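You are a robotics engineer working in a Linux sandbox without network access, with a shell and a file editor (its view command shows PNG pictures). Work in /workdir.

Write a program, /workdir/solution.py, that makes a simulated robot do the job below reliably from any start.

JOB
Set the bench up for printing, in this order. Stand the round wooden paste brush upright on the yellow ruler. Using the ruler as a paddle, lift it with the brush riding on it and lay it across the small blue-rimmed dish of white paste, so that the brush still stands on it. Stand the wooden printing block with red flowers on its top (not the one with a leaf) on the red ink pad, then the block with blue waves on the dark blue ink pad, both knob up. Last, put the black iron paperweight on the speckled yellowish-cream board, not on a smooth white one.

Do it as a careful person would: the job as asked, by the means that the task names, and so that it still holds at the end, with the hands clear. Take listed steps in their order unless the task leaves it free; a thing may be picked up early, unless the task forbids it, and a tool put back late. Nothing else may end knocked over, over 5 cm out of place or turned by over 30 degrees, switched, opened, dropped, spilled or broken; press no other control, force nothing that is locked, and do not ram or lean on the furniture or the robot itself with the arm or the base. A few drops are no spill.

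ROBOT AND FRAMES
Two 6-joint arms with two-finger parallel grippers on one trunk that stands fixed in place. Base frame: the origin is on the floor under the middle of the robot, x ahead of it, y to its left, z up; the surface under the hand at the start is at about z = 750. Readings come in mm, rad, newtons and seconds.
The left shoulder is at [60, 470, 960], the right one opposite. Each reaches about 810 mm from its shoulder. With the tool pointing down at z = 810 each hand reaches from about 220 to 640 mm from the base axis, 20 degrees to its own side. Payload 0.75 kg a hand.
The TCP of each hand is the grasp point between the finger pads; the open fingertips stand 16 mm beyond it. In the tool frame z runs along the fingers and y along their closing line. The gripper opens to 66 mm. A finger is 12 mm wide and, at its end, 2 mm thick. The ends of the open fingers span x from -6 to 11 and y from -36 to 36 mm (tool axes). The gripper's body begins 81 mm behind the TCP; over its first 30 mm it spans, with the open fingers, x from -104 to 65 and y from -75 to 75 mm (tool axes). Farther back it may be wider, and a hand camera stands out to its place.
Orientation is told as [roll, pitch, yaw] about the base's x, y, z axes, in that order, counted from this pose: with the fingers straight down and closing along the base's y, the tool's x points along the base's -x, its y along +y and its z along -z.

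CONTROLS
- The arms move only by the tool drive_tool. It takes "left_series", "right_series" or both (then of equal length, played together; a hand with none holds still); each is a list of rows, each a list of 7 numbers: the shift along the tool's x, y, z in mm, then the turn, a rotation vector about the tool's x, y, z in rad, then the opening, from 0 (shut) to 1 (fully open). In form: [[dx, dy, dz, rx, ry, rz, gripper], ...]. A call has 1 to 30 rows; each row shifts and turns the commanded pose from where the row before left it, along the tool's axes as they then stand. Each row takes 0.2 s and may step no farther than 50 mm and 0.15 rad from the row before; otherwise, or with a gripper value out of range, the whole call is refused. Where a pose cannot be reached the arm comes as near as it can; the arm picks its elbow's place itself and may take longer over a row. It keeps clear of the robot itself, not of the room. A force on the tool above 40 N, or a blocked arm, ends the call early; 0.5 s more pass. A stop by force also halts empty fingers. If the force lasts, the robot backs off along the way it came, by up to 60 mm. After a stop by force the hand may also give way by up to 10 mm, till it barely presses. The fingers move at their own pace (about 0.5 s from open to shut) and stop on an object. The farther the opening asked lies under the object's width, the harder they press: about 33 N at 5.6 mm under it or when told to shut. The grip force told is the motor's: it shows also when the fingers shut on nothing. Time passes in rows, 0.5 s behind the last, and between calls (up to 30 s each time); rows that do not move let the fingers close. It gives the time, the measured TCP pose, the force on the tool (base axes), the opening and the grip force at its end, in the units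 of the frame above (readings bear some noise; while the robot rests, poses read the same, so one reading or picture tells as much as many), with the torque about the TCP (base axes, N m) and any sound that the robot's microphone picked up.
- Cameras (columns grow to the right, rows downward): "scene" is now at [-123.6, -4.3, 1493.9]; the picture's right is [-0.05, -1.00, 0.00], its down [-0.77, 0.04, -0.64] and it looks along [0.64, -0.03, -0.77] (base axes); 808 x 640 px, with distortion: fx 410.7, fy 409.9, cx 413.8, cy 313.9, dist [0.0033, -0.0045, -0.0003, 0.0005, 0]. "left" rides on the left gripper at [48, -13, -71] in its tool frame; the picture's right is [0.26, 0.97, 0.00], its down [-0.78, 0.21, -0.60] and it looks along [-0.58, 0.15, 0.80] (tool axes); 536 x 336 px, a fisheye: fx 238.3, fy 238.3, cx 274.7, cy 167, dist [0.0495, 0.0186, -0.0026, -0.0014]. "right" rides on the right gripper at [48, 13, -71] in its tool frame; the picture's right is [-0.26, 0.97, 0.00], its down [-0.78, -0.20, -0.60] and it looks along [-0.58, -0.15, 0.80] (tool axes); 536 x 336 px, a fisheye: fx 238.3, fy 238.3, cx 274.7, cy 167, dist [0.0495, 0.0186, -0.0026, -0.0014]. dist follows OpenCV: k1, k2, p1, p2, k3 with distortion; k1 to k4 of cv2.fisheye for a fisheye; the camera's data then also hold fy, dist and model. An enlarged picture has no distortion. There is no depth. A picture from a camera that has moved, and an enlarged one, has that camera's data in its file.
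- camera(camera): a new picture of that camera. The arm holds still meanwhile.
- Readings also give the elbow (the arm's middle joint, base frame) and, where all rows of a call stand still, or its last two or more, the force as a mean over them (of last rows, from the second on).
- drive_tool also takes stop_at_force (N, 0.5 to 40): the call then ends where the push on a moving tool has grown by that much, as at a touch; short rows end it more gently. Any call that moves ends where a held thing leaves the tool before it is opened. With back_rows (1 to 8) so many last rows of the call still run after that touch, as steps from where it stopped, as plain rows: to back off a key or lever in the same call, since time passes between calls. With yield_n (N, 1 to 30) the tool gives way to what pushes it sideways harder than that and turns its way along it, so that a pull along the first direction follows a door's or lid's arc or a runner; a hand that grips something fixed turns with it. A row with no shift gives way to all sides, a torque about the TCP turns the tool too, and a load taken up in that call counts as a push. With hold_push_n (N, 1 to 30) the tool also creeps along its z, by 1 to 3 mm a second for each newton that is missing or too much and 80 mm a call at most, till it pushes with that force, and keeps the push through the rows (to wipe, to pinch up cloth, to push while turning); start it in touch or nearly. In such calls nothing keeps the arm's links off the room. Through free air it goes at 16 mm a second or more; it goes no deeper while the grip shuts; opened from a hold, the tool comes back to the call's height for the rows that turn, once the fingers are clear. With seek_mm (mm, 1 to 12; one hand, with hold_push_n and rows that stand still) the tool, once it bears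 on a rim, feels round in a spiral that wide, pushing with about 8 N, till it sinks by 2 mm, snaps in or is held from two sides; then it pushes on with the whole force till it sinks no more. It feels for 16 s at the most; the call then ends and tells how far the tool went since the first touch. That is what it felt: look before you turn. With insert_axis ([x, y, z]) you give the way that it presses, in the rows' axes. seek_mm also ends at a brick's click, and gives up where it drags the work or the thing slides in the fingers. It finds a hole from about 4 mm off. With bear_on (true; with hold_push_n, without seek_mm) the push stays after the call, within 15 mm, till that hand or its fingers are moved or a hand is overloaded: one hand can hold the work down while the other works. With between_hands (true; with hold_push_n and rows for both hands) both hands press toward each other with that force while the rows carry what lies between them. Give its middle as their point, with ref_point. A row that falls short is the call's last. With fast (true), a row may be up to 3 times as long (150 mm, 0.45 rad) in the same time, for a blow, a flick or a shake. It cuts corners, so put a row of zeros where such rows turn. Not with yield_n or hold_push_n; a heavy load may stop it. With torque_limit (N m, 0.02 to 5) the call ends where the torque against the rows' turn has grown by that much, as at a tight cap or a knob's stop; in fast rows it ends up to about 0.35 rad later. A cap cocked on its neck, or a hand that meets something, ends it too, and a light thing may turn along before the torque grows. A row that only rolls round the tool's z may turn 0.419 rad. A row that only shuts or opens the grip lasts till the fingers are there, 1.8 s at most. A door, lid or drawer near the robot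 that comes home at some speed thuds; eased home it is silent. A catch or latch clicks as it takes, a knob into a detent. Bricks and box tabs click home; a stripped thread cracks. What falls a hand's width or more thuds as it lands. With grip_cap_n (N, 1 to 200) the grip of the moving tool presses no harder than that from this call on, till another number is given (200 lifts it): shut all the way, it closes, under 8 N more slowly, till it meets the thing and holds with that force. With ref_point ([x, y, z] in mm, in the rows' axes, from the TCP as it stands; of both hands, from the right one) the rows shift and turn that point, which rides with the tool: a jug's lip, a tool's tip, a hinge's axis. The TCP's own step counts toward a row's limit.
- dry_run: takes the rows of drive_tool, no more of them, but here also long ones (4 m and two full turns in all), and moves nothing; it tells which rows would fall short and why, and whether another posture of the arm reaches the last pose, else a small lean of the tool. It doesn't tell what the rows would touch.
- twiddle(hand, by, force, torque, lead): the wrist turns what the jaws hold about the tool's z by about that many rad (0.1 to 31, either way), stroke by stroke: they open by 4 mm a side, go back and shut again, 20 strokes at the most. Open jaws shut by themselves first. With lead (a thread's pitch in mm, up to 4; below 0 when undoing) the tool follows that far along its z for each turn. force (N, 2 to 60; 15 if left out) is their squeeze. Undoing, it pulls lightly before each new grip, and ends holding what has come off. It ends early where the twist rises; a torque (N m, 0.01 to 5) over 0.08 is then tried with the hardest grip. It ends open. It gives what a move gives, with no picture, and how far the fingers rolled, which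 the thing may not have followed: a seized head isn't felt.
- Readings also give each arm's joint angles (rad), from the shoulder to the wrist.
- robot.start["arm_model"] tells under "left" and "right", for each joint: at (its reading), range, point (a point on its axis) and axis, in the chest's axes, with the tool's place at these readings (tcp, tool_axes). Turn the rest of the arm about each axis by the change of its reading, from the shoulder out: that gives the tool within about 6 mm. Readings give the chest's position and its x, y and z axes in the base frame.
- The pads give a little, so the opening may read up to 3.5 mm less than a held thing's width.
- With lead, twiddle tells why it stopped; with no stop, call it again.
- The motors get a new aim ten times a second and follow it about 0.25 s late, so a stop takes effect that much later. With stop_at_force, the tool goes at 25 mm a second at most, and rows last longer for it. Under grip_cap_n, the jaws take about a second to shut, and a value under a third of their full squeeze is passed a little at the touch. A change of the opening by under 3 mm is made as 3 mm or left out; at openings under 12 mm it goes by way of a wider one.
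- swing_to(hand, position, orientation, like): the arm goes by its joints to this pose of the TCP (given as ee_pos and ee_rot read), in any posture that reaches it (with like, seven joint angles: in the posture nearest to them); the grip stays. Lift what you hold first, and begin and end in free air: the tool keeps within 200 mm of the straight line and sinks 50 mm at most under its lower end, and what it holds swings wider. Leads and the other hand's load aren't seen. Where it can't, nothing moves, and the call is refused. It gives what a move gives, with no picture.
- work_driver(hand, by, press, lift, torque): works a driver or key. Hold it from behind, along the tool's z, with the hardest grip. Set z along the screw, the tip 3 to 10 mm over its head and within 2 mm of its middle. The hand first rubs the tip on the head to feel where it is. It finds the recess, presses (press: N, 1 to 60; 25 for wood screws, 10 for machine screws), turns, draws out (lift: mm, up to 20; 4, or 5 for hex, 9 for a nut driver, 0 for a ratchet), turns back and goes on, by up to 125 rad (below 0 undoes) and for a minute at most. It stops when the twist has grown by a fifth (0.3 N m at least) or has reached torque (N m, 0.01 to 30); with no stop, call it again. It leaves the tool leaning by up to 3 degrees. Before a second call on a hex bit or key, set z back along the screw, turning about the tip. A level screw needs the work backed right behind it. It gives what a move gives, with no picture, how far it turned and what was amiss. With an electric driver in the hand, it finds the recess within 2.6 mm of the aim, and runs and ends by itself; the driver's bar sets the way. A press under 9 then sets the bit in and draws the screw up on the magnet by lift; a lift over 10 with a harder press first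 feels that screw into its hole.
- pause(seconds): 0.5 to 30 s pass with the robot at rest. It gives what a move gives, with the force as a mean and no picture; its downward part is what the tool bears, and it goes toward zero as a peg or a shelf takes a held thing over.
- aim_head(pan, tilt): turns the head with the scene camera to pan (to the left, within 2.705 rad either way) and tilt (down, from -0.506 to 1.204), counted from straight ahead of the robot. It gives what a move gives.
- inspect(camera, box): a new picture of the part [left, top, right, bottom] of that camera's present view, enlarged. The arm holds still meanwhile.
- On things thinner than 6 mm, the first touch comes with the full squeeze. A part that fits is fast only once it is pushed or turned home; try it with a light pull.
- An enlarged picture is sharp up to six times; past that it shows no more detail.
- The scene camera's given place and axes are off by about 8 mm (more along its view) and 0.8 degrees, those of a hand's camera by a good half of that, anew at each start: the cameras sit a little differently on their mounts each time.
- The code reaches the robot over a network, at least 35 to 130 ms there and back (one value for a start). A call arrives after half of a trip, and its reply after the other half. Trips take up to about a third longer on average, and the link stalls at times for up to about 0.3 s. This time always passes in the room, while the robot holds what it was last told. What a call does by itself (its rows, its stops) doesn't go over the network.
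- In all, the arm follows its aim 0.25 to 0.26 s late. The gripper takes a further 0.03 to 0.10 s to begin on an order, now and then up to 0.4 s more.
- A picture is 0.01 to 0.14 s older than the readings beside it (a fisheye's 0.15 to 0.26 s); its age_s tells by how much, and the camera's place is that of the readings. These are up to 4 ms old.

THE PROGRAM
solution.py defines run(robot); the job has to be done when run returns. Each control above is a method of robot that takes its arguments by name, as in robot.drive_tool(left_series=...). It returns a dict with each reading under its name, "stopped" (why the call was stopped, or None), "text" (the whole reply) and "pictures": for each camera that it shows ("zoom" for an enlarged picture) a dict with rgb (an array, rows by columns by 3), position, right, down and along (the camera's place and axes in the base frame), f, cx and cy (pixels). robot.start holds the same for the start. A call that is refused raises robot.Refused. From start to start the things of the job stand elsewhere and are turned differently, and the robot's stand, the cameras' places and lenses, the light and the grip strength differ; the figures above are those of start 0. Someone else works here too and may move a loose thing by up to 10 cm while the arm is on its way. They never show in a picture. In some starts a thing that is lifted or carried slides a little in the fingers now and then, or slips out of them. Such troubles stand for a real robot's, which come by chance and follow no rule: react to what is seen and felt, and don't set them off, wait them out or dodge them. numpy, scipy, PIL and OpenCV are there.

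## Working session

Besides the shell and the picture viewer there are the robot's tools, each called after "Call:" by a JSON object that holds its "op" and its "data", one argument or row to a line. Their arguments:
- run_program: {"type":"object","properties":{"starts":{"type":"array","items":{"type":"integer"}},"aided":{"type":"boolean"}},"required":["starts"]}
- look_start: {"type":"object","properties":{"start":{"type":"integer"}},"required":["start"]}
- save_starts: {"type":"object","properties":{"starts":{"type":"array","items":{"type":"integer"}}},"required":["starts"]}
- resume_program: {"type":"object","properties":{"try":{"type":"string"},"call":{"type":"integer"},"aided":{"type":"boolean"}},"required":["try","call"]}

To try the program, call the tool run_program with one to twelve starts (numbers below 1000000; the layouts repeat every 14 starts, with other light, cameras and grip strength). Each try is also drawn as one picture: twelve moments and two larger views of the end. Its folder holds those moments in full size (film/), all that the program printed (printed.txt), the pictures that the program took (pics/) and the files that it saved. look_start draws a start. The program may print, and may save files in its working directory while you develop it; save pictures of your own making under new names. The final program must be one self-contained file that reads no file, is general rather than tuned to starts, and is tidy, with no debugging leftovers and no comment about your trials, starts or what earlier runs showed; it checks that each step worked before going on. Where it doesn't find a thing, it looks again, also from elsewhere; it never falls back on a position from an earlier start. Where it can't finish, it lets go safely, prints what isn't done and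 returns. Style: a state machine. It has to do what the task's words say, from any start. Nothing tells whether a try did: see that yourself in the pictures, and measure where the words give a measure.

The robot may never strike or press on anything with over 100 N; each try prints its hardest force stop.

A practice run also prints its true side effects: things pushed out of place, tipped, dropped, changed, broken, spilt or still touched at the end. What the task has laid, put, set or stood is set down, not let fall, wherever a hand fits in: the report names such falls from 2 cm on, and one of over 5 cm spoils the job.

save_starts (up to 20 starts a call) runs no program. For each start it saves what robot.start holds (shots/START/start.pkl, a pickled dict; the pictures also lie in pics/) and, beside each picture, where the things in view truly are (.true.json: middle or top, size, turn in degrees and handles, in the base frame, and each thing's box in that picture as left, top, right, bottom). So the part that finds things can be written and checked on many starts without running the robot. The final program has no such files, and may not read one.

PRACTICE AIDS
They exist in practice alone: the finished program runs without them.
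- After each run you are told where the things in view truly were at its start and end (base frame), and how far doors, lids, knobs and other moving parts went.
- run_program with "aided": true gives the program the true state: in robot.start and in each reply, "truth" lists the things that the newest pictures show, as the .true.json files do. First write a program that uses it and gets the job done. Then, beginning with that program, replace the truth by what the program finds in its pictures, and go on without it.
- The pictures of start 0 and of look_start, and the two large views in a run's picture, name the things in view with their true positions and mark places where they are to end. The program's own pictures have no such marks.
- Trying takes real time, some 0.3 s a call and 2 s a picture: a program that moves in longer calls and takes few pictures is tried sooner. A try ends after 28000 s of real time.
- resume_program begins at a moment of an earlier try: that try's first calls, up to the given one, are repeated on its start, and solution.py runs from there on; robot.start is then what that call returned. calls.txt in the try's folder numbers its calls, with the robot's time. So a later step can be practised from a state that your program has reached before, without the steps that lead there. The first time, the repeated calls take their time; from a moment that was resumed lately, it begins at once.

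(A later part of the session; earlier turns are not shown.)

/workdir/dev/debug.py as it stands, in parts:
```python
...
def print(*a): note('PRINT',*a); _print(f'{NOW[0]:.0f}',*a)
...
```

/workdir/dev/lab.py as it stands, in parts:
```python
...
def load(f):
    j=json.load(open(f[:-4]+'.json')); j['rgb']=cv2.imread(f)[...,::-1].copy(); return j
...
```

```bash
cd /workdir; cat src/f_job.py dev/debug.py
```

```text
# ----------------------------------------------------------------------- job

@dataclass
class Step:
    thing: str
    support: str
    slack: tuple            # how far the two middles may be apart, along and across

    def __str__(self):
        return f"the {self.thing} on the {self.support}"


STEPS = [Step("brush", "ruler", (22, 9)), Step("ruler", "dish", (20, 20)),
         Step("flower block", "red pad", (13, 13)), Step("wave block", "blue pad", (13, 13)),
         Step("paperweight", "cream board", (25, 25))]
FAST, GENTLE, SLOW = 140.0, 70.0, 35.0
MOST_TRIES = 6
BETWEEN_ARMS = np.array([300.0, 0.0, TABLE])


class Job:
    """The state machine. Each state is a method that returns the next one."""

    def __init__(self, robot):
        self.robot = robot
        self.arms = [Arm(robot, side) for side in ("left", "right")]
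        self.head = Camera("scene")
        self.eyes = {arm.side: Camera(arm.side, arm) for arm in self.arms}
        self.things = {thing.name: thing for thing in known_things()}
        self.wide = self.tiles = self.plan = None
        self.calibrated = self.looked_around = False
        self.load = {}          # what the hand carries, with its pose in the tool frame
        self.taken_from = None
        self.tries = Counter()

    def run(self):
        state = self.prepare
        while state:
            note("state", state.__name__)
            try:
                state = state()
            except Interrupted as trouble:
                print(f"In state {state.__name__}: {trouble}")
                self.tries["troubles"] += 1
                state = self.recover if self.tries["troubles"] < 4 * MOST_TRIES else self.finish

    # looking

    def found(self):
        return [thing for thing in self.things.values() if thing.pose is not None]

    def head_view(self, low, high):
        """An enlarged picture of the bench between two corners, with the robot marked as unseen."""
        self.wide.update()
        pixels = self.wide.project(lattice(*zip(low, high), [TABLE, TABLE + 60]))
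        size = self.wide.labels.shape[::-1]
        corners = np.clip([pixels.min(0), pixels.max(0)], 0, size).astype(int)
        picture = self.robot.inspect(camera="scene", box=corners.ravel().tolist())["pictures"]["zoom"]
        plate = lattice([0, PLATE_FRONT + 3], [-700, 700], [PLATE_TOP])
        return View(self.head, picture, [plate, *self.arms[0].parts(), *self.arms[1].parts(), *self.carried()])

    def hand_view(self, arm):
        arm.reading = self.robot.pause(seconds=0.5)
        picture = self.robot.camera(camera=arm.side)["pictures"][arm.side]
        return View(self.eyes[arm.side], picture, arm.parts()[:2] + self.carried())

    def carried(self):
        return [part for thing in self.load for part in solid(thing)]

    def heights_for(self, thing):
        """A function that tells at what height the thing would stand at given points."""
        order = list(self.things.values())
        supports = [other for other in order[:order.index(thing)] if other.seat and other.pose is not None]
        return lambda points: np.max([np.full(len(points), TABLE)] + [
            other.covers(points) * (other.position[2] + other.seat) for other in supports], axis=0)

    def locate(self, thing, views):
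        """Put a thing where the views show it; where they do not, its pose is None."""
        spots = SPOTS
        for _ in range(4):
            thing.pose, score = max((search(thing, view, spots, self.heights_for(thing)) for view in views),
                                    key=lambda pair: pair[1])
            if score < 0.55:
                break
            spots = spots[np.linalg.norm((spots - thing.position)[:, :2], axis=1) > 60]
            view = max(views, key=lambda view: Sighting(view, thing, 4).share(4))
            share = refine(thing, view)
            note("    locate", thing.name, round(score, 2), round(share, 2), error_of(thing))
            if share > 0.2 and (thing.name != "cream board" or speckled(thing, view)):
                return
        thing.pose = None

    def scan(self, more_views=()):
        """Find anew, with the head camera, all the things that are not in the hand."""
        self.tiles = [self.head_view((210, y - 240), (700, y + 240)) for y in (-380, 0, 380)]
        for thing in self.things.values():
            if thing not in self.load:
                self.locate(thing, self.tiles)
                if thing.pose is None and more_views:
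                    self.locate(thing, more_views)

    def has_moved(self, thing):
        """Look at a thing past the hand, or else from it. Does another place fit better now?"""
        view = self.head_view(thing.position[:2] - 170, thing.position[:2] + 170)
        if hidden_share(thing, view) > 0.6:
            view = min(view, self.hand_view(self.plan.arm), key=lambda view: hidden_share(thing, view))
        here = likeness(thing, view, np.array([[*thing.position, yaw_of(thing.pose)]]))[0]
        spots = SPOTS[np.linalg.norm(SPOTS - thing.position, axis=1) < 140]
        pose, best = search(thing, view, spots, self.heights_for(thing))
        note("    moved?", thing.name, view.camera.name, round(hidden_share(thing, view), 2), round(here, 2), round(best, 2), pose is not None and (pose[:3, 3] - thing.position).round())
        if here < 0.35 or pose is None:
            return here < 0.35
        turned = wrapped(yaw_of(pose) - yaw_of(thing.pose), thing.period) if thing.period else 0
        return best > here + 0.06 and (np.linalg.norm(pose[:3, 3] - thing.position) > 7 or abs(turned) > 0.2)

    def photograph(self, arm, points):
        """Hand pictures of places on the bench, each from two sides."""
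        views = []
        stances = sorted((arm.stance_of(tool_pose(point, 0)) for point in points), key=lambda stance: stance[0])
        for index, (stance, twist) in enumerate(itertools.product(stances, (-0.9, 0.9))):
            lean, yaw = 0.45 * ((index + index // 2) % 2), stance[0] + twist
            position = arm.pose_for(stance)[:3, 3] - heading(yaw) * (30 + 200 * lean)
            stance = arm.stance_of(tool_pose([max(position[0], 260), position[1], TRAVEL + 5], yaw, lean))
            while arm.stretch(arm.pose_for(stance)) > REACH - 30:
                stance[1] -= 10
            if arm.can_follow([stance]):
                arm.move(stance, FAST)
                views.append(self.hand_view(arm))
        arm.move(arm.rest, FAST)
        return views

    def holds(self, step):
        thing, support = self.things[step.thing], self.things[step.support]
        if thing.pose is None or support.pose is None or not stands_on(thing, support):
            return False
        frame, other = (support, thing) if support.period else (thing, support)
        return (np.abs(seen_from(frame.pose, other.position)[:2]) < step.slack).all()

    def check_grip(self):
        """Make sure that the load is still in the hand, and note where it is now."""
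        arm, thing = self.plan.arm, self.plan.thing
        note("    gap", arm.gap())
        if not -7 < arm.gap() - thing.grip.width < 5:
            self.load = {}
            raise Interrupted(f"the hand does not hold the {thing.name}")
        for thing, in_tool in self.load.items():
            thing.pose = arm.pose_for(arm.stance) @ in_tool

    def planner(self, thing, support):
        return Planner(self.arms, self.found(), clutter_in(self.tiles, self.found()), thing, support)

    # states

    def prepare(self):
        for arm in self.arms:
            arm.swing_to_rest()
        self.robot.aim_head(pan=0.0, tilt=0.95)
        self.wide = View(self.head, self.robot.camera(camera="scene")["pictures"]["scene"])
        return self.survey

    def survey(self):
        self.scan()
        self.looked_around = False
        return self.choose if self.calibrated else self.calibrate

    def calibrate(self):
        """Measure the errors of the arms and the cameras against the things that stay put."""
        self.tries["calibration"] += 1
        marks = [thing.position for thing in self.found() if thing.period or thing.seat]
        if self.tries["calibration"] > 3:
            return self.finish
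        views = []
        for arm in self.arms:
            views += self.photograph(arm, sorted(marks, key=lambda mark: np.linalg.norm(mark - arm.shoulder))[:4])
        before = {thing: thing.position for thing in self.found()}
        self.scan()
        steady = [thing for thing in self.found()
                  if thing in before and np.linalg.norm(thing.position - before[thing]) < 2]
        self.calibrated = len(steady) > 3 and fit_errors(self.tiles, views, steady)
        return self.survey

    def look_around(self):
        """Seek what the head camera does not show with the hand cameras."""
        self.looked_around = True
        views = []
        for arm in self.arms:
            side = np.sign(arm.shoulder[1])
            views += self.photograph(arm, lattice([330, 540], [60 * side, 340 * side], [TABLE]))
        for thing in self.things.values():
            if thing.pose is None:
                self.locate(thing, views)
        return self.choose

    def choose(self):
        """Plan the first step that does not hold."""
        step = next((step for step in STEPS if not self.holds(step)), None)
        if step is None:
            return self.finish
        thing, support = self.things[step.thing], self.things[step.support]
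        if thing.pose is None or support.pose is None:
            return self.finish if self.looked_around else self.look_around
        self.tries[step.thing] += 1
        if self.tries[step.thing] > MOST_TRIES:
            return self.finish
        note("STEP", step)
        if support.position[2] > TABLE + 10 and not stands_on(thing, support):
            # The brush has to ride, so the ruler goes back to the bench.
            self.plan = self.planner(support, None).best(goals_on_bench(BETWEEN_ARMS))
        else:
            direct = self.planner(thing, support)
            self.plan = direct.best(goals_on(thing, support)) or self.planner(thing, None).best(direct.stopovers())
        return self.approach if self.plan else self.finish

    def approach(self):
        plan, arm = self.plan, self.plan.arm
        stance = plan.stance_at(plan.thing.pose)
        arm.gap_asked = plan.thing.grip.opening
        arm.move(at_travel(stance), FAST)
        top = max(part[:, 2].max() for part in solid(plan.thing))
        arm.rise(min(top + 35, TRAVEL) - arm.stance[2], GENTLE)
        arm.settle()
        probe(self, arm, "approach")
        if self.has_moved(plan.thing) or (plan.support and self.has_moved(plan.support)):
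            raise Interrupted("a thing is not where it was")
        return self.take

    def take(self):
        plan, arm = self.plan, self.plan.arm
        stance = plan.stance_at(plan.thing.pose)
        if plan.thing.name == "ruler":
            arm.move(stance + arm.RISE * 8, SLOW)
            note("    settle", arm.settle())
            arm.lower_to_touch(stance[2])
            arm.relax()
        else:
            arm.move(stance, SLOW)
            off = arm.settle()
            note("    settle", off)
            if off > 5:
                raise Interrupted(f"the hand does not get down to the {plan.thing.name}")
        arm.set_gap(0)
        self.taken_from, into_tool = plan.thing.position, np.linalg.inv(plan.thing.pose @ plan.grip)
        self.load = {thing: into_tool @ thing.pose for thing in self.found()
                     if thing is plan.thing or stands_on(thing, plan.thing)}
        self.check_grip()
        return self.carry

    def carry(self):
        plan, arm = self.plan, self.plan.arm
        for index, stance in enumerate(plan.route):
            arm.move(stance, GENTLE if index else SLOW)
            if not index:
                note("    settle", arm.settle(3))
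            self.check_grip()
        return self.set_down

    def set_down(self):
        plan, arm = self.plan, self.plan.arm
        stance = plan.stance_at(plan.goal)
        arm.move(stance + arm.RISE * 10, SLOW)
        note("    settle", arm.settle())
        self.check_grip()
        probe(self, arm, "set_down")
        if plan.support and self.has_moved(plan.support):
            return self.redirect
        if plan.thing.name == "ruler" and plan.support:
            arm.move(stance, SLOW / 2)      # pressing beside the dish would tip the ruler
        else:
            arm.lower_to_touch(stance[2])
            arm.relax()
        return self.release

    def redirect(self):
        """Plan anew with the load in the hand: to its support, or else to the bench."""
        plan = self.plan
        self.tries["redirections"] += 1
        if self.tries["redirections"] > MOST_TRIES:
            return self.let_go
        self.check_grip()
        self.scan([self.hand_view(plan.arm)])
        new = None
        if plan.support and plan.support.pose is not None:
            new = self.planner(plan.thing, plan.support).best(goals_on(plan.thing, plan.support), plan)
        new = new or self.planner(plan.thing, None).best(goals_on_bench(self.taken_from), plan)
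        self.plan = new or plan
        return self.carry if new else self.let_go

    def let_go(self):
        """Set the load down right where it is."""
        arm, self.load = self.plan.arm, {}
        arm.lower_to_touch(TABLE + self.plan.grip[2, 3])
        arm.relax()
        return self.release

    def release(self):
        arm = self.plan.arm
        probe(self, arm)
        arm.set_gap(self.plan.thing.grip.opening)
        self.load = {}
        return self.withdraw

    def withdraw(self):
        for arm in self.arms:
            if arm.stance[2] < TRAVEL - 1:
                arm.rise(min(30, TRAVEL - arm.stance[2]), SLOW)
                arm.move(at_travel(arm.stance), GENTLE)
            if not np.allclose(arm.stance, arm.rest):
                arm.gap_asked = arm.OPENING
                arm.move(arm.rest, FAST)
                arm.swing_to_rest()
        return self.survey

    def recover(self):
        """Go on with the load if there is one; else clear the bench and start over from what is seen."""
        if self.load:
            return self.redirect
        if self.plan:
            self.plan.arm.set_gap(self.plan.thing.grip.opening)
        return self.withdraw if self.wide else self.prepare

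    def finish(self):
        missing = [str(step) for step in STEPS if not self.holds(step)]
        print("Not done: " + "; ".join(missing) + "." if missing else "The bench is set up.")
        return None


def run(robot):
    Job(robot).run()


# ---- development only
import pickle,time
np.set_printoptions(precision=2,suppress=True,linewidth=200)
TN={'dish':'dish of rice paste','red pad':'red pigment pad','blue pad':'indigo pigment pad','cream board':'rough cream art board','ruler':'ruler','flower block':'plum printing block','wave block':'wave printing block','paperweight':'iron paperweight','brush':'round paste brush'}
RECORD=True;LOG=[];TRUTH={};NOW=[0.0]
def note(*a): LOG.append(f'{NOW[0]:6.1f} '+' '.join(str(np.round(x,2) if isinstance(x,float) else x) for x in a))
def error_of(thing):
    t=TRUTH.get(TN[thing.name])
    return (thing.position-[*t['centre'][:2],t['foot_top_z'][0]]).round(1) if t else thing.position.round(1)
REC=[]
def pack(v):
    return dict(jpg=cv2.imencode('.jpg',v.rgb.astype(np.uint8)[...,::-1],[1,96])[1].tobytes(),pose=v.pose.copy(),focal=v.focal,centre=v.centre,fisheye=v.fisheye,bloom=v.camera.bloom.copy())
def probe(job,arm,tag=''):
    view=job.hand_view(arm); plan=job.plan
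    if RECORD and tag:
        heads={t.name:pack(job.head_view(t.position[:2]-170,t.position[:2]+170)) for t in ([plan.thing] if tag=='approach' else [])+([plan.support] if plan.support else [])}
        REC.append(dict(t=NOW[0],tag=tag,hand=pack(view),heads=heads,side=arm.side,tool=arm.pose(),gap=arm.gap(),parts={a.side:a.parts() for a in job.arms},poses={t.name:t.pose for t in job.found()},load=[t.name for t in job.load],thing=plan.thing.name,truth=dict(TRUTH)))
    things=[t for t in job.found() if t not in job.load and np.linalg.norm(t.position-view.pose[:3,3])<400]
    P=view.pose.copy()
    for reach in(6,3):
        S=[Sighting(view,t,reach) for t in things]; adjust(S,[(view.slack,[2]*3+[.005]*3)],reach/5)
    T=arm.pose(); t=TRUTH.get(TN[job.plan.thing.name])
    note('    probe',change_between(T,view.pose@np.linalg.inv(P)@T)[:3],sum(len(s.points) for s in S),'miss',change_between(arm.pose_for(arm.stance),T)[:3],'F',arm.read('contact_force'),t and (t['centre'],t['tilt']))
class Spy:
    def __init__(s,r): s._r=r; s.start=r.start; s.Refused=r.Refused; s.job=None
    def held(s): return [TN[t.name] for t in s.job.load]+([TN[s.job.plan.thing.name]] if s.job.plan and s.job.plan.arm.gap_asked==0 else []) if s.job else []
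    def __getattr__(s,n):
        f=getattr(s._r,n)
        def g(**k):
            r=f(**k); NOW[0]=r.get('t',NOW[0])
            for t in r.get('truth') or []:
                o=TRUTH.get(t['name']); TRUTH[t['name']]=t
                if o and 'blank' not in t['name'] and np.linalg.norm(np.subtract(o['centre'],t['centre']))>4 and t['name'] not in s.held(): note('  TRUEMOVE',t['name'],o['centre'],o['yaw'],'->',t['centre'],t['yaw'],t['tilt'])
            if r.get('stopped'): note('  STOP',r['text'][:300])
            if n=='dry_run' and 'every row' not in r['text']: note('  DRY',r['text'][:200])
            return r
        return g
_print=print
def print(*a): note('PRINT',*a); _print(f'{NOW[0]:.0f}',*a)
def run(robot):
    spy=Spy(robot); spy.job=Job(spy)
    try: spy.job.run()
    finally:
        open('log.txt','w').write('\n'.join(LOG)+'\n')
        if REC: pickle.dump(REC,open('rec.pkl','wb'))
```

```bash
cd /workdir; cat dev/off.py dev/lib.py dev/rec.py dev/t11.py dev/t12.py dev/exp1.py dev/ed.py dev/lg.sh dev/lab.py dev/mont2.py; ls runs shots
```

```text
from lib import *
class Fake:
    class Refused(Exception): pass
    def dry_run(s,**k): return {'text':'ok'}
def job_for(s):
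    log=pickle.load(open(f'/workdir/runs/007_start{s}/log.pkl','rb')); r=Fake(); r.start=dict(log['start'],pictures=log['pics'])
    J=Job(r); cal=pickle.load(open('/workdir/dev/cal007.pkl','rb'))[s]; R=camera_pose(log['tiles'][0])[:3,:3]; J.head.mount[:]=np.r_[cal[:3]@R,cal[3:]@R]
    J.tiles=[View(J.head,unpack(t)) for t in log['tiles']]
    for a in J.arms: a.stance=a.rest; a.aim=a.joints_for(a.rest,a.zero); a.joints=lambda a=a:a.aim
    for v in J.tiles:
        v.hide(lattice([0, PLATE_FRONT + 3], [-700, 700], [PLATE_TOP]))
        for a in J.arms:
            for p in a.parts(): v.hide(p)
    TRUTH.update({t['name']:t for t in log['truth']})
    return J,log
def draw(J,clutter,plan=None):
    H=Ground(clutter,J.found()).heights[...,0]; im=cv2.applyColorMap(np.clip((H-TABLE)*2.5,0,255).astype(np.uint8),cv2.COLORMAP_VIRIDIS); im=cv2.resize(im,None,fx=2,fy=2,interpolation=0)
    if plan:
        for a,b in zip(plan.route,plan.route[1:]):
            for st in np.linspace(a,b,5):
                P=plan.arm.pose_for(st); cv2.polylines(im,[cv2.convexHull(cells(placed(P@np.linalg.inv(plan.grip),plan.thing.parts[0]))[:,::-1]*2)],True,(255,255,255)); cv2.circle(im,tuple((cells(P[:3,3])[::-1]*2).tolist()),2,(0,0,255),-1)
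    return np.ascontiguousarray(im[::-1,::-1][:,60:-60])
if __name__=='__main__':
  ims=[]
  for s in S7:
    J,log=job_for(s); LOG.clear()
    for t in J.things.values():
        if 'find' in sys.argv: J.locate(t,J.tiles)
        else: t.pose=true_pose(log['truth'],t.name)
    if 'find' in sys.argv: print(s,[l.split('locate')[1].split('[')[0][-10:] for l in LOG],max(np.abs(error_of(t)).max() for t in J.found()),len(J.found())); continue
    clutter=clutter_in(J.tiles,J.found()); t0=time.time(); out=[]
    for _ in range(7):
        st=next((st for st in STEPS if not J.holds(st)),None)
        if st is None: break
        t,u=J.things[st.thing],J.things[st.support]; d=Planner(J.arms,J.found(),clutter,t,u); plan=d.best(goals_on(t,u)) or Planner(J.arms,J.found(),clutter,t,None).best(d.stopovers())
        if st.thing=='ruler' and s in(15,16): ims.append(draw(J,clutter,plan)); cv2.putText(ims[-1],str(s),(3,14),0,.5,(0,255,0),1)
        if plan is None: out.append('NONE'); break
        w=LOG[-1].split(); a,b=plan.stance_at(t.pose),plan.stance_at(plan.goal)
        out.append(f"{w[2][0]} c{w[3]} l{a[4]:.2f} h{w[w.index('lift')+1]} s{max(int(w[-4]),int(w[-3]))}"+(f" d{w[-1]} tw{a[3]:.1f},{b[3]:.1f}" if st.thing=='ruler' else ''))
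        M=plan.goal@np.linalg.inv(t.pose)
        for o in [o for o in J.found() if o is t or stands_on(o,t)]: o.pose=M@o.pose
    print(s,round(time.time()-t0),' | '.join(out))
  if ims:
    cv2.imwrite('/workdir/v/a.png',np.hstack(ims))
import glob,pickle,time,sys
exec(compile(''.join(open(f).read() for f in sorted(glob.glob('/workdir/src/*.py'))+['/workdir/dev/debug.py']),'src','exec')); print=_print
np.set_printoptions(precision=2,suppress=True,linewidth=200)
def unpack(p):
    q=dict(p); q['rgb']=cv2.imdecode(np.frombuffer(p['jpg'],np.uint8),1)[...,::-1].copy(); return q
TN={'dish':'dish of rice paste','red pad':'red pigment pad','blue pad':'indigo pigment pad','cream board':'rough cream art board','ruler':'ruler','flower block':'plum printing block','wave block':'wave printing block','paperweight':'iron paperweight','brush':'round paste brush'}
def true_pose(truth,name):
    t=[t for t in truth if t['name']==TN[name]]
    if not t: return None
    t=t[0]; return level_pose([*t['centre'][:2],t['foot_top_z'][0]],np.radians(t['yaw']))
LC=np.array([(200,160,100),(120,95,60),(210,130,110),(255,150,0),(130,50,10),(255,0,0),(255,255,0),(240,255,170),(255,255,255),(0,255,255),(0,120,255),(0,0,160),(128,128,128),(30,30,30),(0,160,0),(255,0,255)],np.uint8)
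S7=(15,16,18,19,20,22,23,24,25,26,27)
from lib import *
def view_of(p,hidden):
    v=View.__new__(View); v.camera=Camera('hand' if p['fisheye'] is not None else 'scene'); v.camera.bloom=p['bloom']
    v.rgb=cv2.imdecode(np.frombuffer(p['jpg'],np.uint8),1)[...,::-1].astype(np.float32)
    v.focal,v.centre,v.fisheye,v.told=p['focal'],p['centre'],p['fisheye'],p['pose']; v.slack=np.zeros(6); v.joints=None; v.update()
    v.labels=np.zeros(v.rgb.shape[:2],np.uint8)
    for h in hidden: v.hide(h)
    v.sort_colours(); return v
def records(runs):
    for f in sorted(glob.glob(f'/workdir/runs/{runs}/rec.pkl')):
        for r in pickle.load(open(f,'rb')):
            T={t.name:t for t in known_things()}
            for n,p in r['poses'].items(): T[n].pose=p
            car=[p for n in r['load'] for p in solid(T[n])]
            plate=lattice([0, PLATE_FRONT + 3], [-700, 700], [PLATE_TOP])
            V={n:view_of(p,[plate,*r['parts']['left'],*r['parts']['right'],*car]) for n,p in r['heads'].items()}
            V['hand']=view_of(r['hand'],r['parts'][r['side']][:2]+car)
            yield f.split('/')[-2],r,T,V
def true_off(r,T,n):
    errs={m:T[m].position[:2]-r['truth'][TN[m]]['centre'][:2] for m in r['poses'] if m not in r['load'] and TN[m] in r['truth']}
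    return np.linalg.norm(errs[n]-np.median(list(errs.values()),axis=0))
from rec import *
import copy
def edges(view,thing,reach):
    pose = thing.pose_in(view)
    points, normals = placed(pose, thing.outline[0]), thing.outline[1] @ pose[:3, :3].T
    pixels = view.project(points)
    along = unit(view.project(points + np.cross(pose[:3, 2], normals)) - pixels)
    across = along[:, ::-1] * [1, -1]
    across *= np.sign(((view.project(points + normals) - pixels) * across).sum(1, keepdims=True))
    steps = np.arange(-reach - 2, reach + 2.01, 0.5)
    grid = (pixels[:, None, None] + across[:, None, None] * steps[:, None, None] + along[:, None, None] * np.arange(-2, 3)[:, None]).astype(np.float32)
    samples = cv2.remap(view.rgb, grid.reshape(len(points), -1, 2), None, cv2.INTER_LINEAR, borderMode=cv2.BORDER_REPLICATE)
    profiles = (samples.reshape(len(points), -1, 5, 3) @ np.array(thing.contrast, float)).mean(2)
    slopes = -ndimage.gaussian_filter1d(profiles, 1.6, axis=1, order=1)[:, 4:-4]
    top=slopes.max(1); bright=samples.mean((1,2))+10
    inner,outer=(view.labels_at(points+normals*mm) for mm in(-4,6))
    vis=~colours('unseen')[inner]&~colours('unseen dark')[outer]
    if thing.period or thing.seat: vis&=~colours('dark')[inner]
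    size=np.linalg.norm(view.project(points+normals)-pixels,axis=1)
    vis&=size>.35
    return top[vis],(top/bright)[vis],inner[vis]
D=[]; rng=np.random.default_rng(0)
for name,r,T,V in records('011*'):
    hv=[v for n,v in V.items() if n!='hand']; views=[hv[0],V['hand']] if hv else [V['hand']]
    for n in reversed(list(T)):
        t=T[n]
        if t.pose is None or n in r['load']: continue
        role=n in V
        if n in V: vs=[V[n],V['hand']]
        else: vs=views
        p0=t.pose; E=[]
        for k in range(13):
            t.pose=p0 if k==0 else shifted(p0,heading(rng.uniform(0,7))*rng.uniform(30,100))
            E.append([edges(v,t,3) for v in vs])
        t.pose=p0
        D.append((name,r['t'],r['tag'],n,role,true_off(r,T,n) if TN[n] in r['truth'] else 0,E))
        for v in V.values():
            for p in solid(t): v.hide(p)
pickle.dump(D,open('/tmp/D.pkl','wb'))
for n in TN:
    for i,w in enumerate(('head','hand')):
        a=np.concatenate([d[6][0][i][1] for d in D if d[3]==n and d[5]<5 and len(d[6][0])>1]); b=np.concatenate([e[i][1] for d in D if d[3]==n and len(d[6][0])>1 for e in d[6][1:]])
        if len(a): print(n,w,len(a),'true',np.percentile(a,[5,10,25,50])*100,'off',np.percentile(b,[50,75,85,95])*100)
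import pickle,numpy as np
D=pickle.load(open('/tmp/D.pkl','rb'))
def cnt(e,th): 
    a=np.concatenate([x[1] for x in e]); return (a>th).sum(),len(a)
for th,N,tau in((.03,4,.5),(.03,6,.5),(.03,6,.6),(.03,4,.6),(.025,5,.6),(.03,5,.7)):
    al=lambda e:(lambda f,v:v-f>=N and f<tau*v)(*cnt(e,th))
    fa=[(d[0][9:],d[1],d[2],d[3],d[4],cnt(d[6][0],th)) for d in D if d[5]<6 and al(d[6][0])]
    real=[(d[3],round(d[5]),al(d[6][0]),cnt(d[6][0],th)) for d in D if d[5]>=6]
    print(th,N,tau,'FA',len(fa),'of',len(D),'det',{n[:4]:round(np.mean([al(e) for d in D if d[3]==n and d[4] for e in d[6][1:]]),2).item() for n in dict.fromkeys(d[3] for d in D)})
    if (N,tau)==(4,.6): 
        for x in fa: print('   ',*x[:5],int(x[5][0]),x[5][1])
        print([(a,b,bool(c),int(d[0]),d[1]) for a,b,c,d in real])
print([(d[0][9:],d[2][:3],d[3],int(cnt(d[6][0],.03)[0]),cnt(d[6][0],.03)[1]) for d in D if d[4] and cnt(d[6][0],.03)[1]<12])

RECORD=False
STEPS[:]=[Step("ruler","dish",(20,20)),Step("brush","ruler",(22,9))]
def holds_or_plan(self):
    step = next((step for step in STEPS if not self.holds(step)), None)
    if step is None: return self.experiment
    self.tries['x']+=1
    if self.tries['x']>7: return None
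    thing, support = self.things[step.thing], self.things[step.support]
    direct = self.planner(thing, support)
    self.plan = direct.best(goals_on(thing, support)) or self.planner(thing, None).best(direct.stopovers())
    if step.thing=='ruler': self.rplan=self.plan
    return self.approach if self.plan else None
Job.choose=holds_or_plan
Job.has_moved=lambda self,thing: False
def experiment(self):
    arm=self.rplan.arm; ruler=self.things['ruler']; self.plan=self.rplan
    def tr(): 
        self.robot.inspect(camera='scene',box=[250,100,560,350]); return TRUTH['ruler'],TRUTH['round paste brush']
    r,b=tr(); gauge=ruler.position-[*r['centre'][:2],772]; toward=unit((arm.shoulder-ruler.position)*[1,1,0])
    for trial,(depth,d,back) in enumerate([(12,125,0),(0,95,0),(12,90,1),(0,70,0)]*4):
        r,b=tr()
        if b['tilt']>10 or r['tilt']>2 or r['centre'][2]<770: note('X end',r,b); break
        yaw=np.radians(r['yaw']); 
        if heading(yaw)@toward>0: yaw+=np.pi
        c=np.array([*r['centre'][:2],772])+gauge; along=(np.array(b['centre'])+gauge-c)@heading(yaw)
        st=arm.stance_of(tool_pose(c+heading(yaw)*(along-d)+UP*(16-depth),yaw+np.pi*back))
        if abs(st[3])>2.9 or not arm.can_follow([at_travel(st),st]): note('X skip',depth,d,back,st); continue
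        try:
            arm.gap_asked=48; arm.move(at_travel(st),FAST); arm.move(st+arm.RISE*10,GENTLE); arm.settle(); arm.move(st,SLOW/2); arm.settle(1); arm.set_gap(0); out=[arm.gap(),float(arm.read('finger_force'))]
            for dz,dr in ((15,0),(45,0),(45,-20),(45,20),(45,-20),(45,0),(8,0)):
                arm.move(st+[0,dr,dz,0,0],SLOW); r,b=tr(); out.append((int(round(r['centre'][2]-773-(arm.pose()[2,3]-st[2]))),r['tilt']))
            arm.move(st,SLOW)
        except Interrupted as e:
            out.append(f'OUT z{arm.pose()[2,3]-st[2]:.0f} {str(e)[:60]}')
        note('X',depth,d,back,out)
        arm.set_gap(48); arm.rise(25,SLOW); arm.move(at_travel(arm.stance),GENTLE)
    return None
Job.experiment=experiment
def sub(p,*pairs):
    p='/workdir/src/'+p; s=open(p).read()
    for a,b in pairs:
        assert s.count(a)==1,(p,a,s.count(a)); s=s.replace(a,b)
    open(p,'w').write(s)
def between(p,a,b,new):
    p='/workdir/src/'+p; s=open(p).read(); i=s.index(a); j=s.index(b,i) if b else len(s); open(p,'w').write(s[:i]+new+s[j:])
#!/bin/bash
# short log of runs: lg.sh NNN [pattern]
for d in /workdir/runs/$1*; do echo "== $d"; grep -E "${2:-STEP|plan|PRINT|STOP|DRY|fit}" $d/log.txt | cut -c1-${3:-200}; done
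import sys,json,cv2,numpy as np
sys.path.insert(0,'/workdir/dev')
from lib import *
SHOW={"wood":(200,160,100),"shade":(120,90,60),"stain":(200,120,100),"amber":(220,150,30),"brown":(130,50,20),"red":(255,0,0),"yellow":(255,255,0),"cream":(255,240,190),"white":(255,255,255),"wave":(150,200,255),"blue":(60,120,255),"navy":(0,0,160),"grey":(130,130,130),"dark":(30,30,30),"green":(0,160,0),"unseen":(255,0,255)}
COL=np.array([SHOW[k] for k in PALETTE],np.uint8)
def load(f):
    j=json.load(open(f[:-4]+'.json')); j['rgb']=cv2.imread(f)[...,::-1].copy(); return j
if __name__=='__main__':
    out=[]
    for f in sys.argv[1:]:
        v=View(Camera('x'),load(f)); im=np.hstack([v.rgb.astype(np.uint8),COL[v.labels]])
        out.append(cv2.resize(im,(1200,int(1200*im.shape[0]/im.shape[1])),interpolation=cv2.INTER_AREA))
    cv2.imwrite('/workdir/v/a.png',np.vstack(out)[...,::-1])
import cv2,numpy as np,sys,glob
def mont(files,cols,w,out='/workdir/v/a.png',crop=None):
    ims=[]
    for f in files:
        im=cv2.imread(f)
        if crop: im=im[crop[1]:crop[3],crop[0]:crop[2]]
        im=cv2.resize(im,(w,int(w*im.shape[0]/im.shape[1])),interpolation=cv2.INTER_AREA); cv2.putText(im,f.split('/')[-1][:-4],(3,14),0,.5,(0,255,0),1); ims.append(im)
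    h=max(i.shape[0] for i in ims); ims=[np.pad(i,((0,h-i.shape[0]),(0,0),(0,0))) for i in ims]
    while len(ims)%cols: ims.append(ims[0]*0)
    cv2.imwrite(out,np.vstack([np.hstack(ims[i:i+cols]) for i in range(0,len(ims),cols)]))
if __name__=='__main__': mont(sys.argv[3:],int(sys.argv[1]),int(sys.argv[2]))
runs:
002_start0
003_start0
003_start3
003_start7
004_start0
004_start3
005_start0
006_start1
007_start15
007_start16
007_start18
007_start19
007_start20
007_start22
007_start23
007_start24
007_start25
007_start26
007_start27
008_start15
009_start15
009_start16
010_start15
010_start16
011_start0
011_start1
011_start10
011_start11
011_start2
011_start3
011_start4
011_start5
011_start6
011_start7
011_start8
011_start9
012_start1
012_start4
012_start9

shots:
0
1
10
11
12
13
2
3
4
5
6
7
8
9
```

View /workdir/start0/pics/000_scene.png

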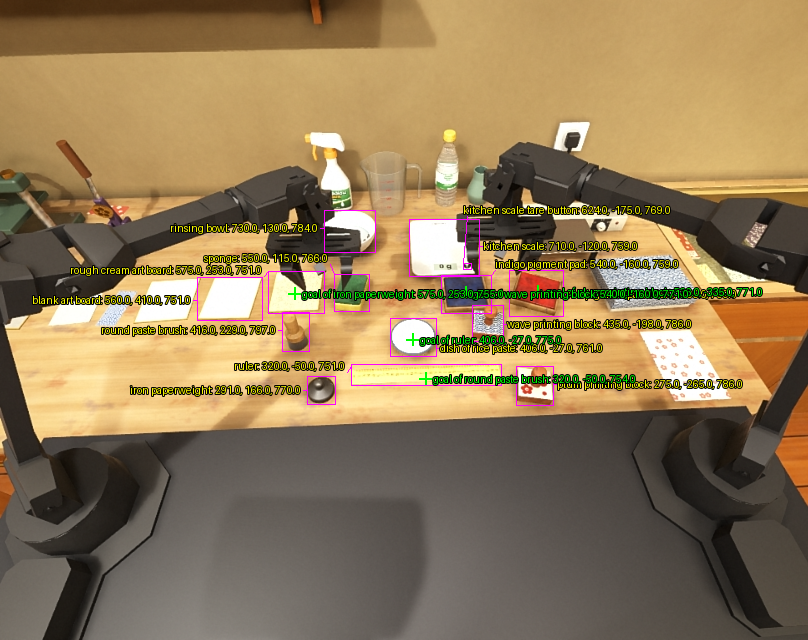

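```bash
cd /workdir; grep -h " X " runs/012_start*/log.txt | cut -c1-190; ls runs/011_start9; cat runs/011_start9/printed.txt | tail; python3 - <<'E'
import json,glob
for s in range(14):
    f=glob.glob(f'/workdir/shots/{s}/pics/*scene*.true.json')[0]
    T=json.load(open(f)); T=T if isinstance(T,list) else T.get('things',T)
    d={t['name']:t for t in T}
    print(s,[(n[:5],[round(x) for x in d[n]['centre'][:2]],round(d[n]['yaw'])) for n in ('ruler','dish of rice paste','round paste brush') if n in d])
E
```

```text
 301.2 X 12 125 0 [32.0, 33.2, (0, 0), (-1, 0), (-2, 1), (-1, 1), (-2, 1), (-1, 1), (-2, 1)]
 334.1 X 0 95 0 [33.0, 33.1, (0, 0), (1, 0), (0, 0), (1, 0), (0, 0), (1, 0), (1, 0)]
 368.8 X 12 90 1 [31.8, 33.4, (0, 0), (0, 0), (0, 0), (1, 0), (1, 0), (0, 0), (0, 0)]
 408.7 X 0 70 0 [0.0, 25.3, (-14, 0), (-43, 0), (-46, 0), (-46, 0), (-46, 0), (-47, 0), (-11, 0)]
 440.8 X 12 125 0 [31.8, 32.7, (-1, 1), (-2, 1), (-2, 1), (-1, 1), (-2, 1), (-3, 1), (-2, 1)]
 470.7 X 0 95 0 [32.8, 33.2, (-7, 3), (-7, 4), (-7, 3), (-7, 3), (-7, 4), (-7, 4), (-6, 3)]
 513.3 X 12 90 1 [31.5, 33.1, (1, 0), (1, 0), (1, 0), (1, 0), (0, 1), (1, 0), (1, 1)]
 555.9 X 0 70 0 [33.0, 33.0, (2, 0), (2, 0), (2, 0), (2, 0), (1, 0), (2, 0), (1, 0)]
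 588.8 X 12 125 0 [31.5, 33.2, (1, 0), (0, 0), (-1, 1), (-1, 1), (-2, 1), (-1, 1), (-2, 1)]
 616.6 X 0 95 0 [32.8, 32.6, (1, 0), (1, 0), (0, 0), (1, 0), (1, 0), (1, 0), (1, 0)]
 656.3 X 12 90 1 [31.8, 32.4, (0, 0), (-1, 0), (0, 0), (0, 0), (-1, 1), (-1, 1), (0, 1)]
 696.4 X 0 70 0 [32.8, 33.1, (0, 0), (0, 1), (0, 0), (1, 1), (-1, 0), (1, 1), (0, 0)]
 724.3 X 12 125 0 [31.2, 33.3, (1, 0), (1, 0), (0, 0), (1, 0), (0, 1), (0, 1), (-1, 1)]
 756.5 X 0 95 0 [32.8, 33.1, (2, 0), (2, 0), (1, 0), (2, 0), (2, 0), (2, 0), (2, 0)]
 796.1 X 12 90 1 [31.2, 32.4, (2, 0), (2, 0), (2, 0), (2, 0), (1, 0), (2, 0), (1, 0)]
 834.6 X 0 70 0 [32.8, 33.5, (1, 1), (0, 1), (1, 0), (1, 1), (1, 0), (1, 1), (1, 0)]
 334.3 X 12 125 0 [31.1, 26.0, (1, 0), (2, 0), (2, 0), (1, 0), (1, 0), (1, 1), (1, 0)]
 366.6 X 0 95 0 [32.9, 26.4, (-1, 0), (-2, 1), (-2, 1), (-1, 0), (-2, 1), (-2, 0), (-2, 0)]
 371.7 X skip 12 90 1 [  0.83 498.56 776.     2.92   0.  ]
 395.3 X 0 70 0 [32.9, 26.1, (0, 0), (-1, 0), (-1, 0), (-1, 0), (-1, 0), (-1, 0), (-1, 0)]
 426.5 X 12 125 0 [31.3, 26.4, (1, 0), (0, 0), (0, 0), (0, 1), (0, 0), (0, 1), (-1, 1)]
 460.0 X 0 95 0 [32.9, 26.0, (0, 0), (0, 0), (0, 0), (-1, 0), (0, 0), (0, 0), (-1, 0)]
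 465.4 X skip 12 90 1 [  0.84 497.09 776.     2.92   0.  ]
 493.6 X 0 70 0 [32.9, 26.3, (1, 0), (0, 0), (1, 0), (-4, 3), (-4, 3), (-4, 3), (-5, 3)]
 522.7 X 12 125 0 [31.3, 26.4, (2, 0), (2, 0), (1, 0), (0, 1), (0, 0), (-1, 1), (-1, 1)]
 556.1 X 0 95 0 [32.9, 26.4, (-1, 0), (-1, 0), (-1, 0), (0, 0), (-1, 0), (-1, 0), (0, 0)]
 597.4 X 12 90 1 [31.3, 26.2, (0, 1), (0, 1), (1, 0), (0, 1), (1, 1), (0, 1), (-1, 1)]
 640.7 X 0 70 0 [32.9, 25.4, (1, 1), (2, 0), (1, 0), (1, 0), (2, 0), (1, 0), (2, 0)]
 668.7 X 12 125 0 [31.3, 26.3, (1, 0), (2, 0), (2, 1), (1, 0), (3, 0), (2, 0), (1, 0)]
 703.2 X 0 95 0 [32.9, 26.1, (3, 1), (4, 1), (4, 1), (4, 1), (4, 1), (3, 1), (4, 1)]
 743.2 X 12 90 1 [32.1, 26.4, (-2, 1), (-3, 1), (-2, 1), (-3, 1), (-2, 1), (-2, 1), (-3, 1)]
 784.5 X 0 70 0 [32.9, 26.1, (1, 0), (1, 0), (1, 0), (1, 0), (1, 0), (1, 0), (1, 0)]
 281.9 X 12 125 0 [31.3, 33.3, (2, 0), (1, 0), (1, 1), (0, 1), (0, 1), (-1, 1), (-1, 1)]
 307.4 X 0 95 0 [32.8, 33.2, (1, 0), (1, 0), (1, 0), (1, 0), (1, 0), (0, 0), (2, 0)]
 341.4 X 12 90 1 [31.6, 33.5, (1, 0), (0, 1), (0, 1), (1, 1), (1, 1), (0, 1), (0, 1)]
 379.3 X 0 70 0 [32.8, 32.8, (1, 0), (0, 0), (0, 0), (0, 0), (-1, 1), (0, 0), (0, 0)]
 411.9 X 12 125 0 [31.7, 32.9, (-1, 1), (-2, 1), (-1, 1), (-2, 1), (-1, 1), (-2, 1), (-1, 1)]
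 433.6 X 0 95 0 [32.8, 32.9, 'OUT z13 stopped in row 4 (right hand): the held thing left the tool;']
 474.4 X 12 90 1 [32.2, 32.6, (-2, 0), (-1, 0), (-2, 0), (-2, 1), (-2, 0), (-3, 1), (-2, 1)]
 514.4 X 0 70 0 [32.8, 33.1, (-1, 0), (0, 0), (0, 0), (-1, 0), (1, 0), (-1, 0), (0, 0)]
 545.5 X 12 125 0 [32.1, 32.8, (-2, 0), (-2, 1), (-2, 1), (-3, 1), (-3, 1), (-3, 1), (-3, 1)]
 575.7 X 0 95 0 [32.8, 33.0, (0, 0), (0, 0), (0, 0), (0, 0), (0, 0), (1, 0), (-2, 1)]
 618.2 X 12 90 1 [31.6, 33.4, (1, 0), (-1, 0), (-1, 1), (-1, 1), (-1, 1), (-1, 1), (-1, 1)]
 658.3 X 0 70 0 [0.0, 23.1, (-15, 0), (-43, 0), (-48, 0), (-43, 0), (-48, 0), (-42, 0), (-10, 0)]
 663.6 X end {'name': 'ruler', 'centre': [407.0, -9.0, 773.0], 'size': [312.0, 34.0, 3.0], 'yaw': 162.0, 'tilt': 0, 'foot_top_z': [772.0, 775.0]} {'name': 'round paste brush', 'centre': [389
calls.txt
film
film.png
log.txt
pics
printed.txt
rec.pkl
solution.py
306 In state carry: stopped in row 9 (left hand): the held thing left the tool; the commanded pose is now the measured one
306 In state redirect: the hand does not hold the ruler
437 In state approach: a thing is not where it was
567 In state approach: a thing is not where it was
696 In state approach: a thing is not where it was
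830 In state approach: a thing is not where it was
961 In state approach: a thing is not where it was
1080 Not done: the brush on the ruler; the ruler on the dish; the flower block on the red pad; the wave block on the blue pad; the paperweight on the cream board.
0 [('ruler', [320, -50], -90), ('dish ', [406, -27], 89), ('round', [416, 229], 147)]
1 [('ruler', [320, 18], 95), ('dish ', [450, 19], -81), ('round', [422, 121], 146)]
2 [('ruler', [273, -37], -116), ('dish ', [527, -22], 171), ('round', [403, 55], 14)]
3 [('ruler', [258, -38], 80), ('dish ', [388, 55], -162), ('round', [363, 190], 7)]
4 [('ruler', [334, -134], 101), ('dish ', [468, -53], -3), ('round', [458, 63], -131)]
5 [('ruler', [309, -157], 86), ('dish ', [501, -61], 122), ('round', [388, 4], -59)]
6 [('ruler', [311, -66], 88), ('dish ', [520, -71], -162), ('round', [375, -78], -108)]
7 [('ruler', [292, -13], 91), ('dish ', [409, -29], -75), ('round', [371, 170], 108)]
8 [('ruler', [283, -113], 81), ('dish ', [448, -63], -131), ('round', [415, 174], -150)]
9 [('ruler', [267, -29], -81), ('dish ', [409, 18], -179), ('round', [430, 211], -34)]
10 [('ruler', [320, -50], -90), ('dish ', [424, -24], 40), ('round', [391, 90], 129)]
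11 [('ruler', [328, -79], 94), ('dish ', [468, -49], -177), ('round', [375, 196], 57)]
12 [('ruler', [272, -119], 89), ('dish ', [445, -38], -91), ('round', [428, 83], -140)]
13 [('ruler', [253, -37], -111), ('dish ', [406, 106], 147), ('round', [426, 246], 176)]
```

```bash
cd /workdir; for s in 4 5 7 8; do echo == $s; grep -E "STEP|TRUEMOVE|PRINT" runs/011_start$s/log.txt | cut -c1-150; done; grep -c . runs/011_start0/calls.txt; tail -3 runs/011_start0/calls.txt | cut -c1-200; python3 -c "
import cv2,glob
for f in sorted(glob.glob('runs/011_start0/pics/*zoom*.png'))[:4]: print(f,cv2.imread(f).shape)"; cat dev/t9.py; python3 dev/t9.py 2>/dev/null | head -0
```

```text
== 4
 123.3 STEP the brush on the ruler
 205.0 STEP the ruler on the dish
 263.2 STEP the flower block on the red pad
 272.0   TRUEMOVE plum printing block [408.0, -374.0, 786.0] 124.0 -> [348.0, -384.0, 787.0] 124.0 0
 273.1   TRUEMOVE plum printing block [348.0, -384.0, 787.0] 124.0 -> [328.0, -388.0, 786.0] 124.0 0
 273.1 PRINT In state approach: a thing is not where it was
 281.8 STEP the flower block on the red pad
 331.1 STEP the wave block on the blue pad
 384.5 STEP the paperweight on the cream board
 476.0 PRINT The bench is set up.
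== 5
 118.8 STEP the brush on the ruler
 159.3   TRUEMOVE dish of rice paste [501.0, -61.0, 761.0] 122.0 -> [452.0, -91.0, 761.0] 123.0 0
 160.7   TRUEMOVE dish of rice paste [452.0, -91.0, 761.0] 123.0 -> [447.0, -94.0, 761.0] 123.0 0
 188.3 STEP the ruler on the dish
 244.8 STEP the flower block on the red pad
 289.1 STEP the wave block on the blue pad
 336.7 STEP the paperweight on the cream board
 387.3 PRINT The bench is set up.
== 7
 119.2 STEP the brush on the ruler
 196.6 STEP the ruler on the dish
 251.4 STEP the flower block on the red pad
 260.5   TRUEMOVE plum printing block [273.0, -386.0, 786.0] 51.0 -> [296.0, -319.0, 786.0] 48.0 0
 261.6 PRINT In state approach: a thing is not where it was
 270.5 STEP the flower block on the red pad
 311.7 STEP the wave block on the blue pad
 358.1 STEP the paperweight on the cream board
 403.8 PRINT The bench is set up.
== 8
 124.0 STEP the brush on the ruler
 203.4 STEP the ruler on the dish
 261.4 STEP the flower block on the red pad
 312.2 STEP the wave block on the blue pad
 322.4   TRUEMOVE wave printing block [423.0, -237.0, 786.0] -92.0 -> [423.0, -175.0, 787.0] -96.0 0
 323.5   TRUEMOVE wave printing block [423.0, -175.0, 787.0] -96.0 -> [423.0, -163.0, 786.0] -96.0 0
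 323.5 PRINT In state approach: a thing is not where it was
 333.7 STEP the wave block on the blue pad
 385.6 STEP the paperweight on the cream board
 439.6 PRINT The bench is set up.
290
288 396.7 s inspect
289 396.9 s inspect
290 397.0 s inspect
runs/011_start0/pics/005_zoom.png (641, 808, 3)
runs/011_start0/pics/006_zoom.png (641, 808, 3)
runs/011_start0/pics/007_zoom.png (641, 808, 3)
runs/011_start0/pics/092_zoom.png (641, 808, 3)
from lib import *
import re
for s in range(12):
    R=pickle.load(open(f'/workdir/runs/011_start{s}/rec.pkl','rb')); out=[]
    for r in R:
        if r['tag']!='set_down': continue
        t=r['truth'][TN[r['thing']]]; P=r['poses'][r['thing']]
        h={'brush':47,'ruler':1.25,'flower block':36,'wave block':36,'paperweight':20}[r['thing']]
        e=np.array(t['centre'])-P[:3,3]-[0,0,h]
        out.append(f"{r['thing'][:3]} {r['side'][0]} {e.round().astype(int)} t{t['tilt']}"+(f" d{np.linalg.norm((r['tool'][:3,3]-P[:3,3])[:2]):.0f}" if r['thing']=='ruler' else ''))
    print(s,' | '.join(out))
print(r['truth']['ruler']); print(r['truth']['round paste brush'])
```

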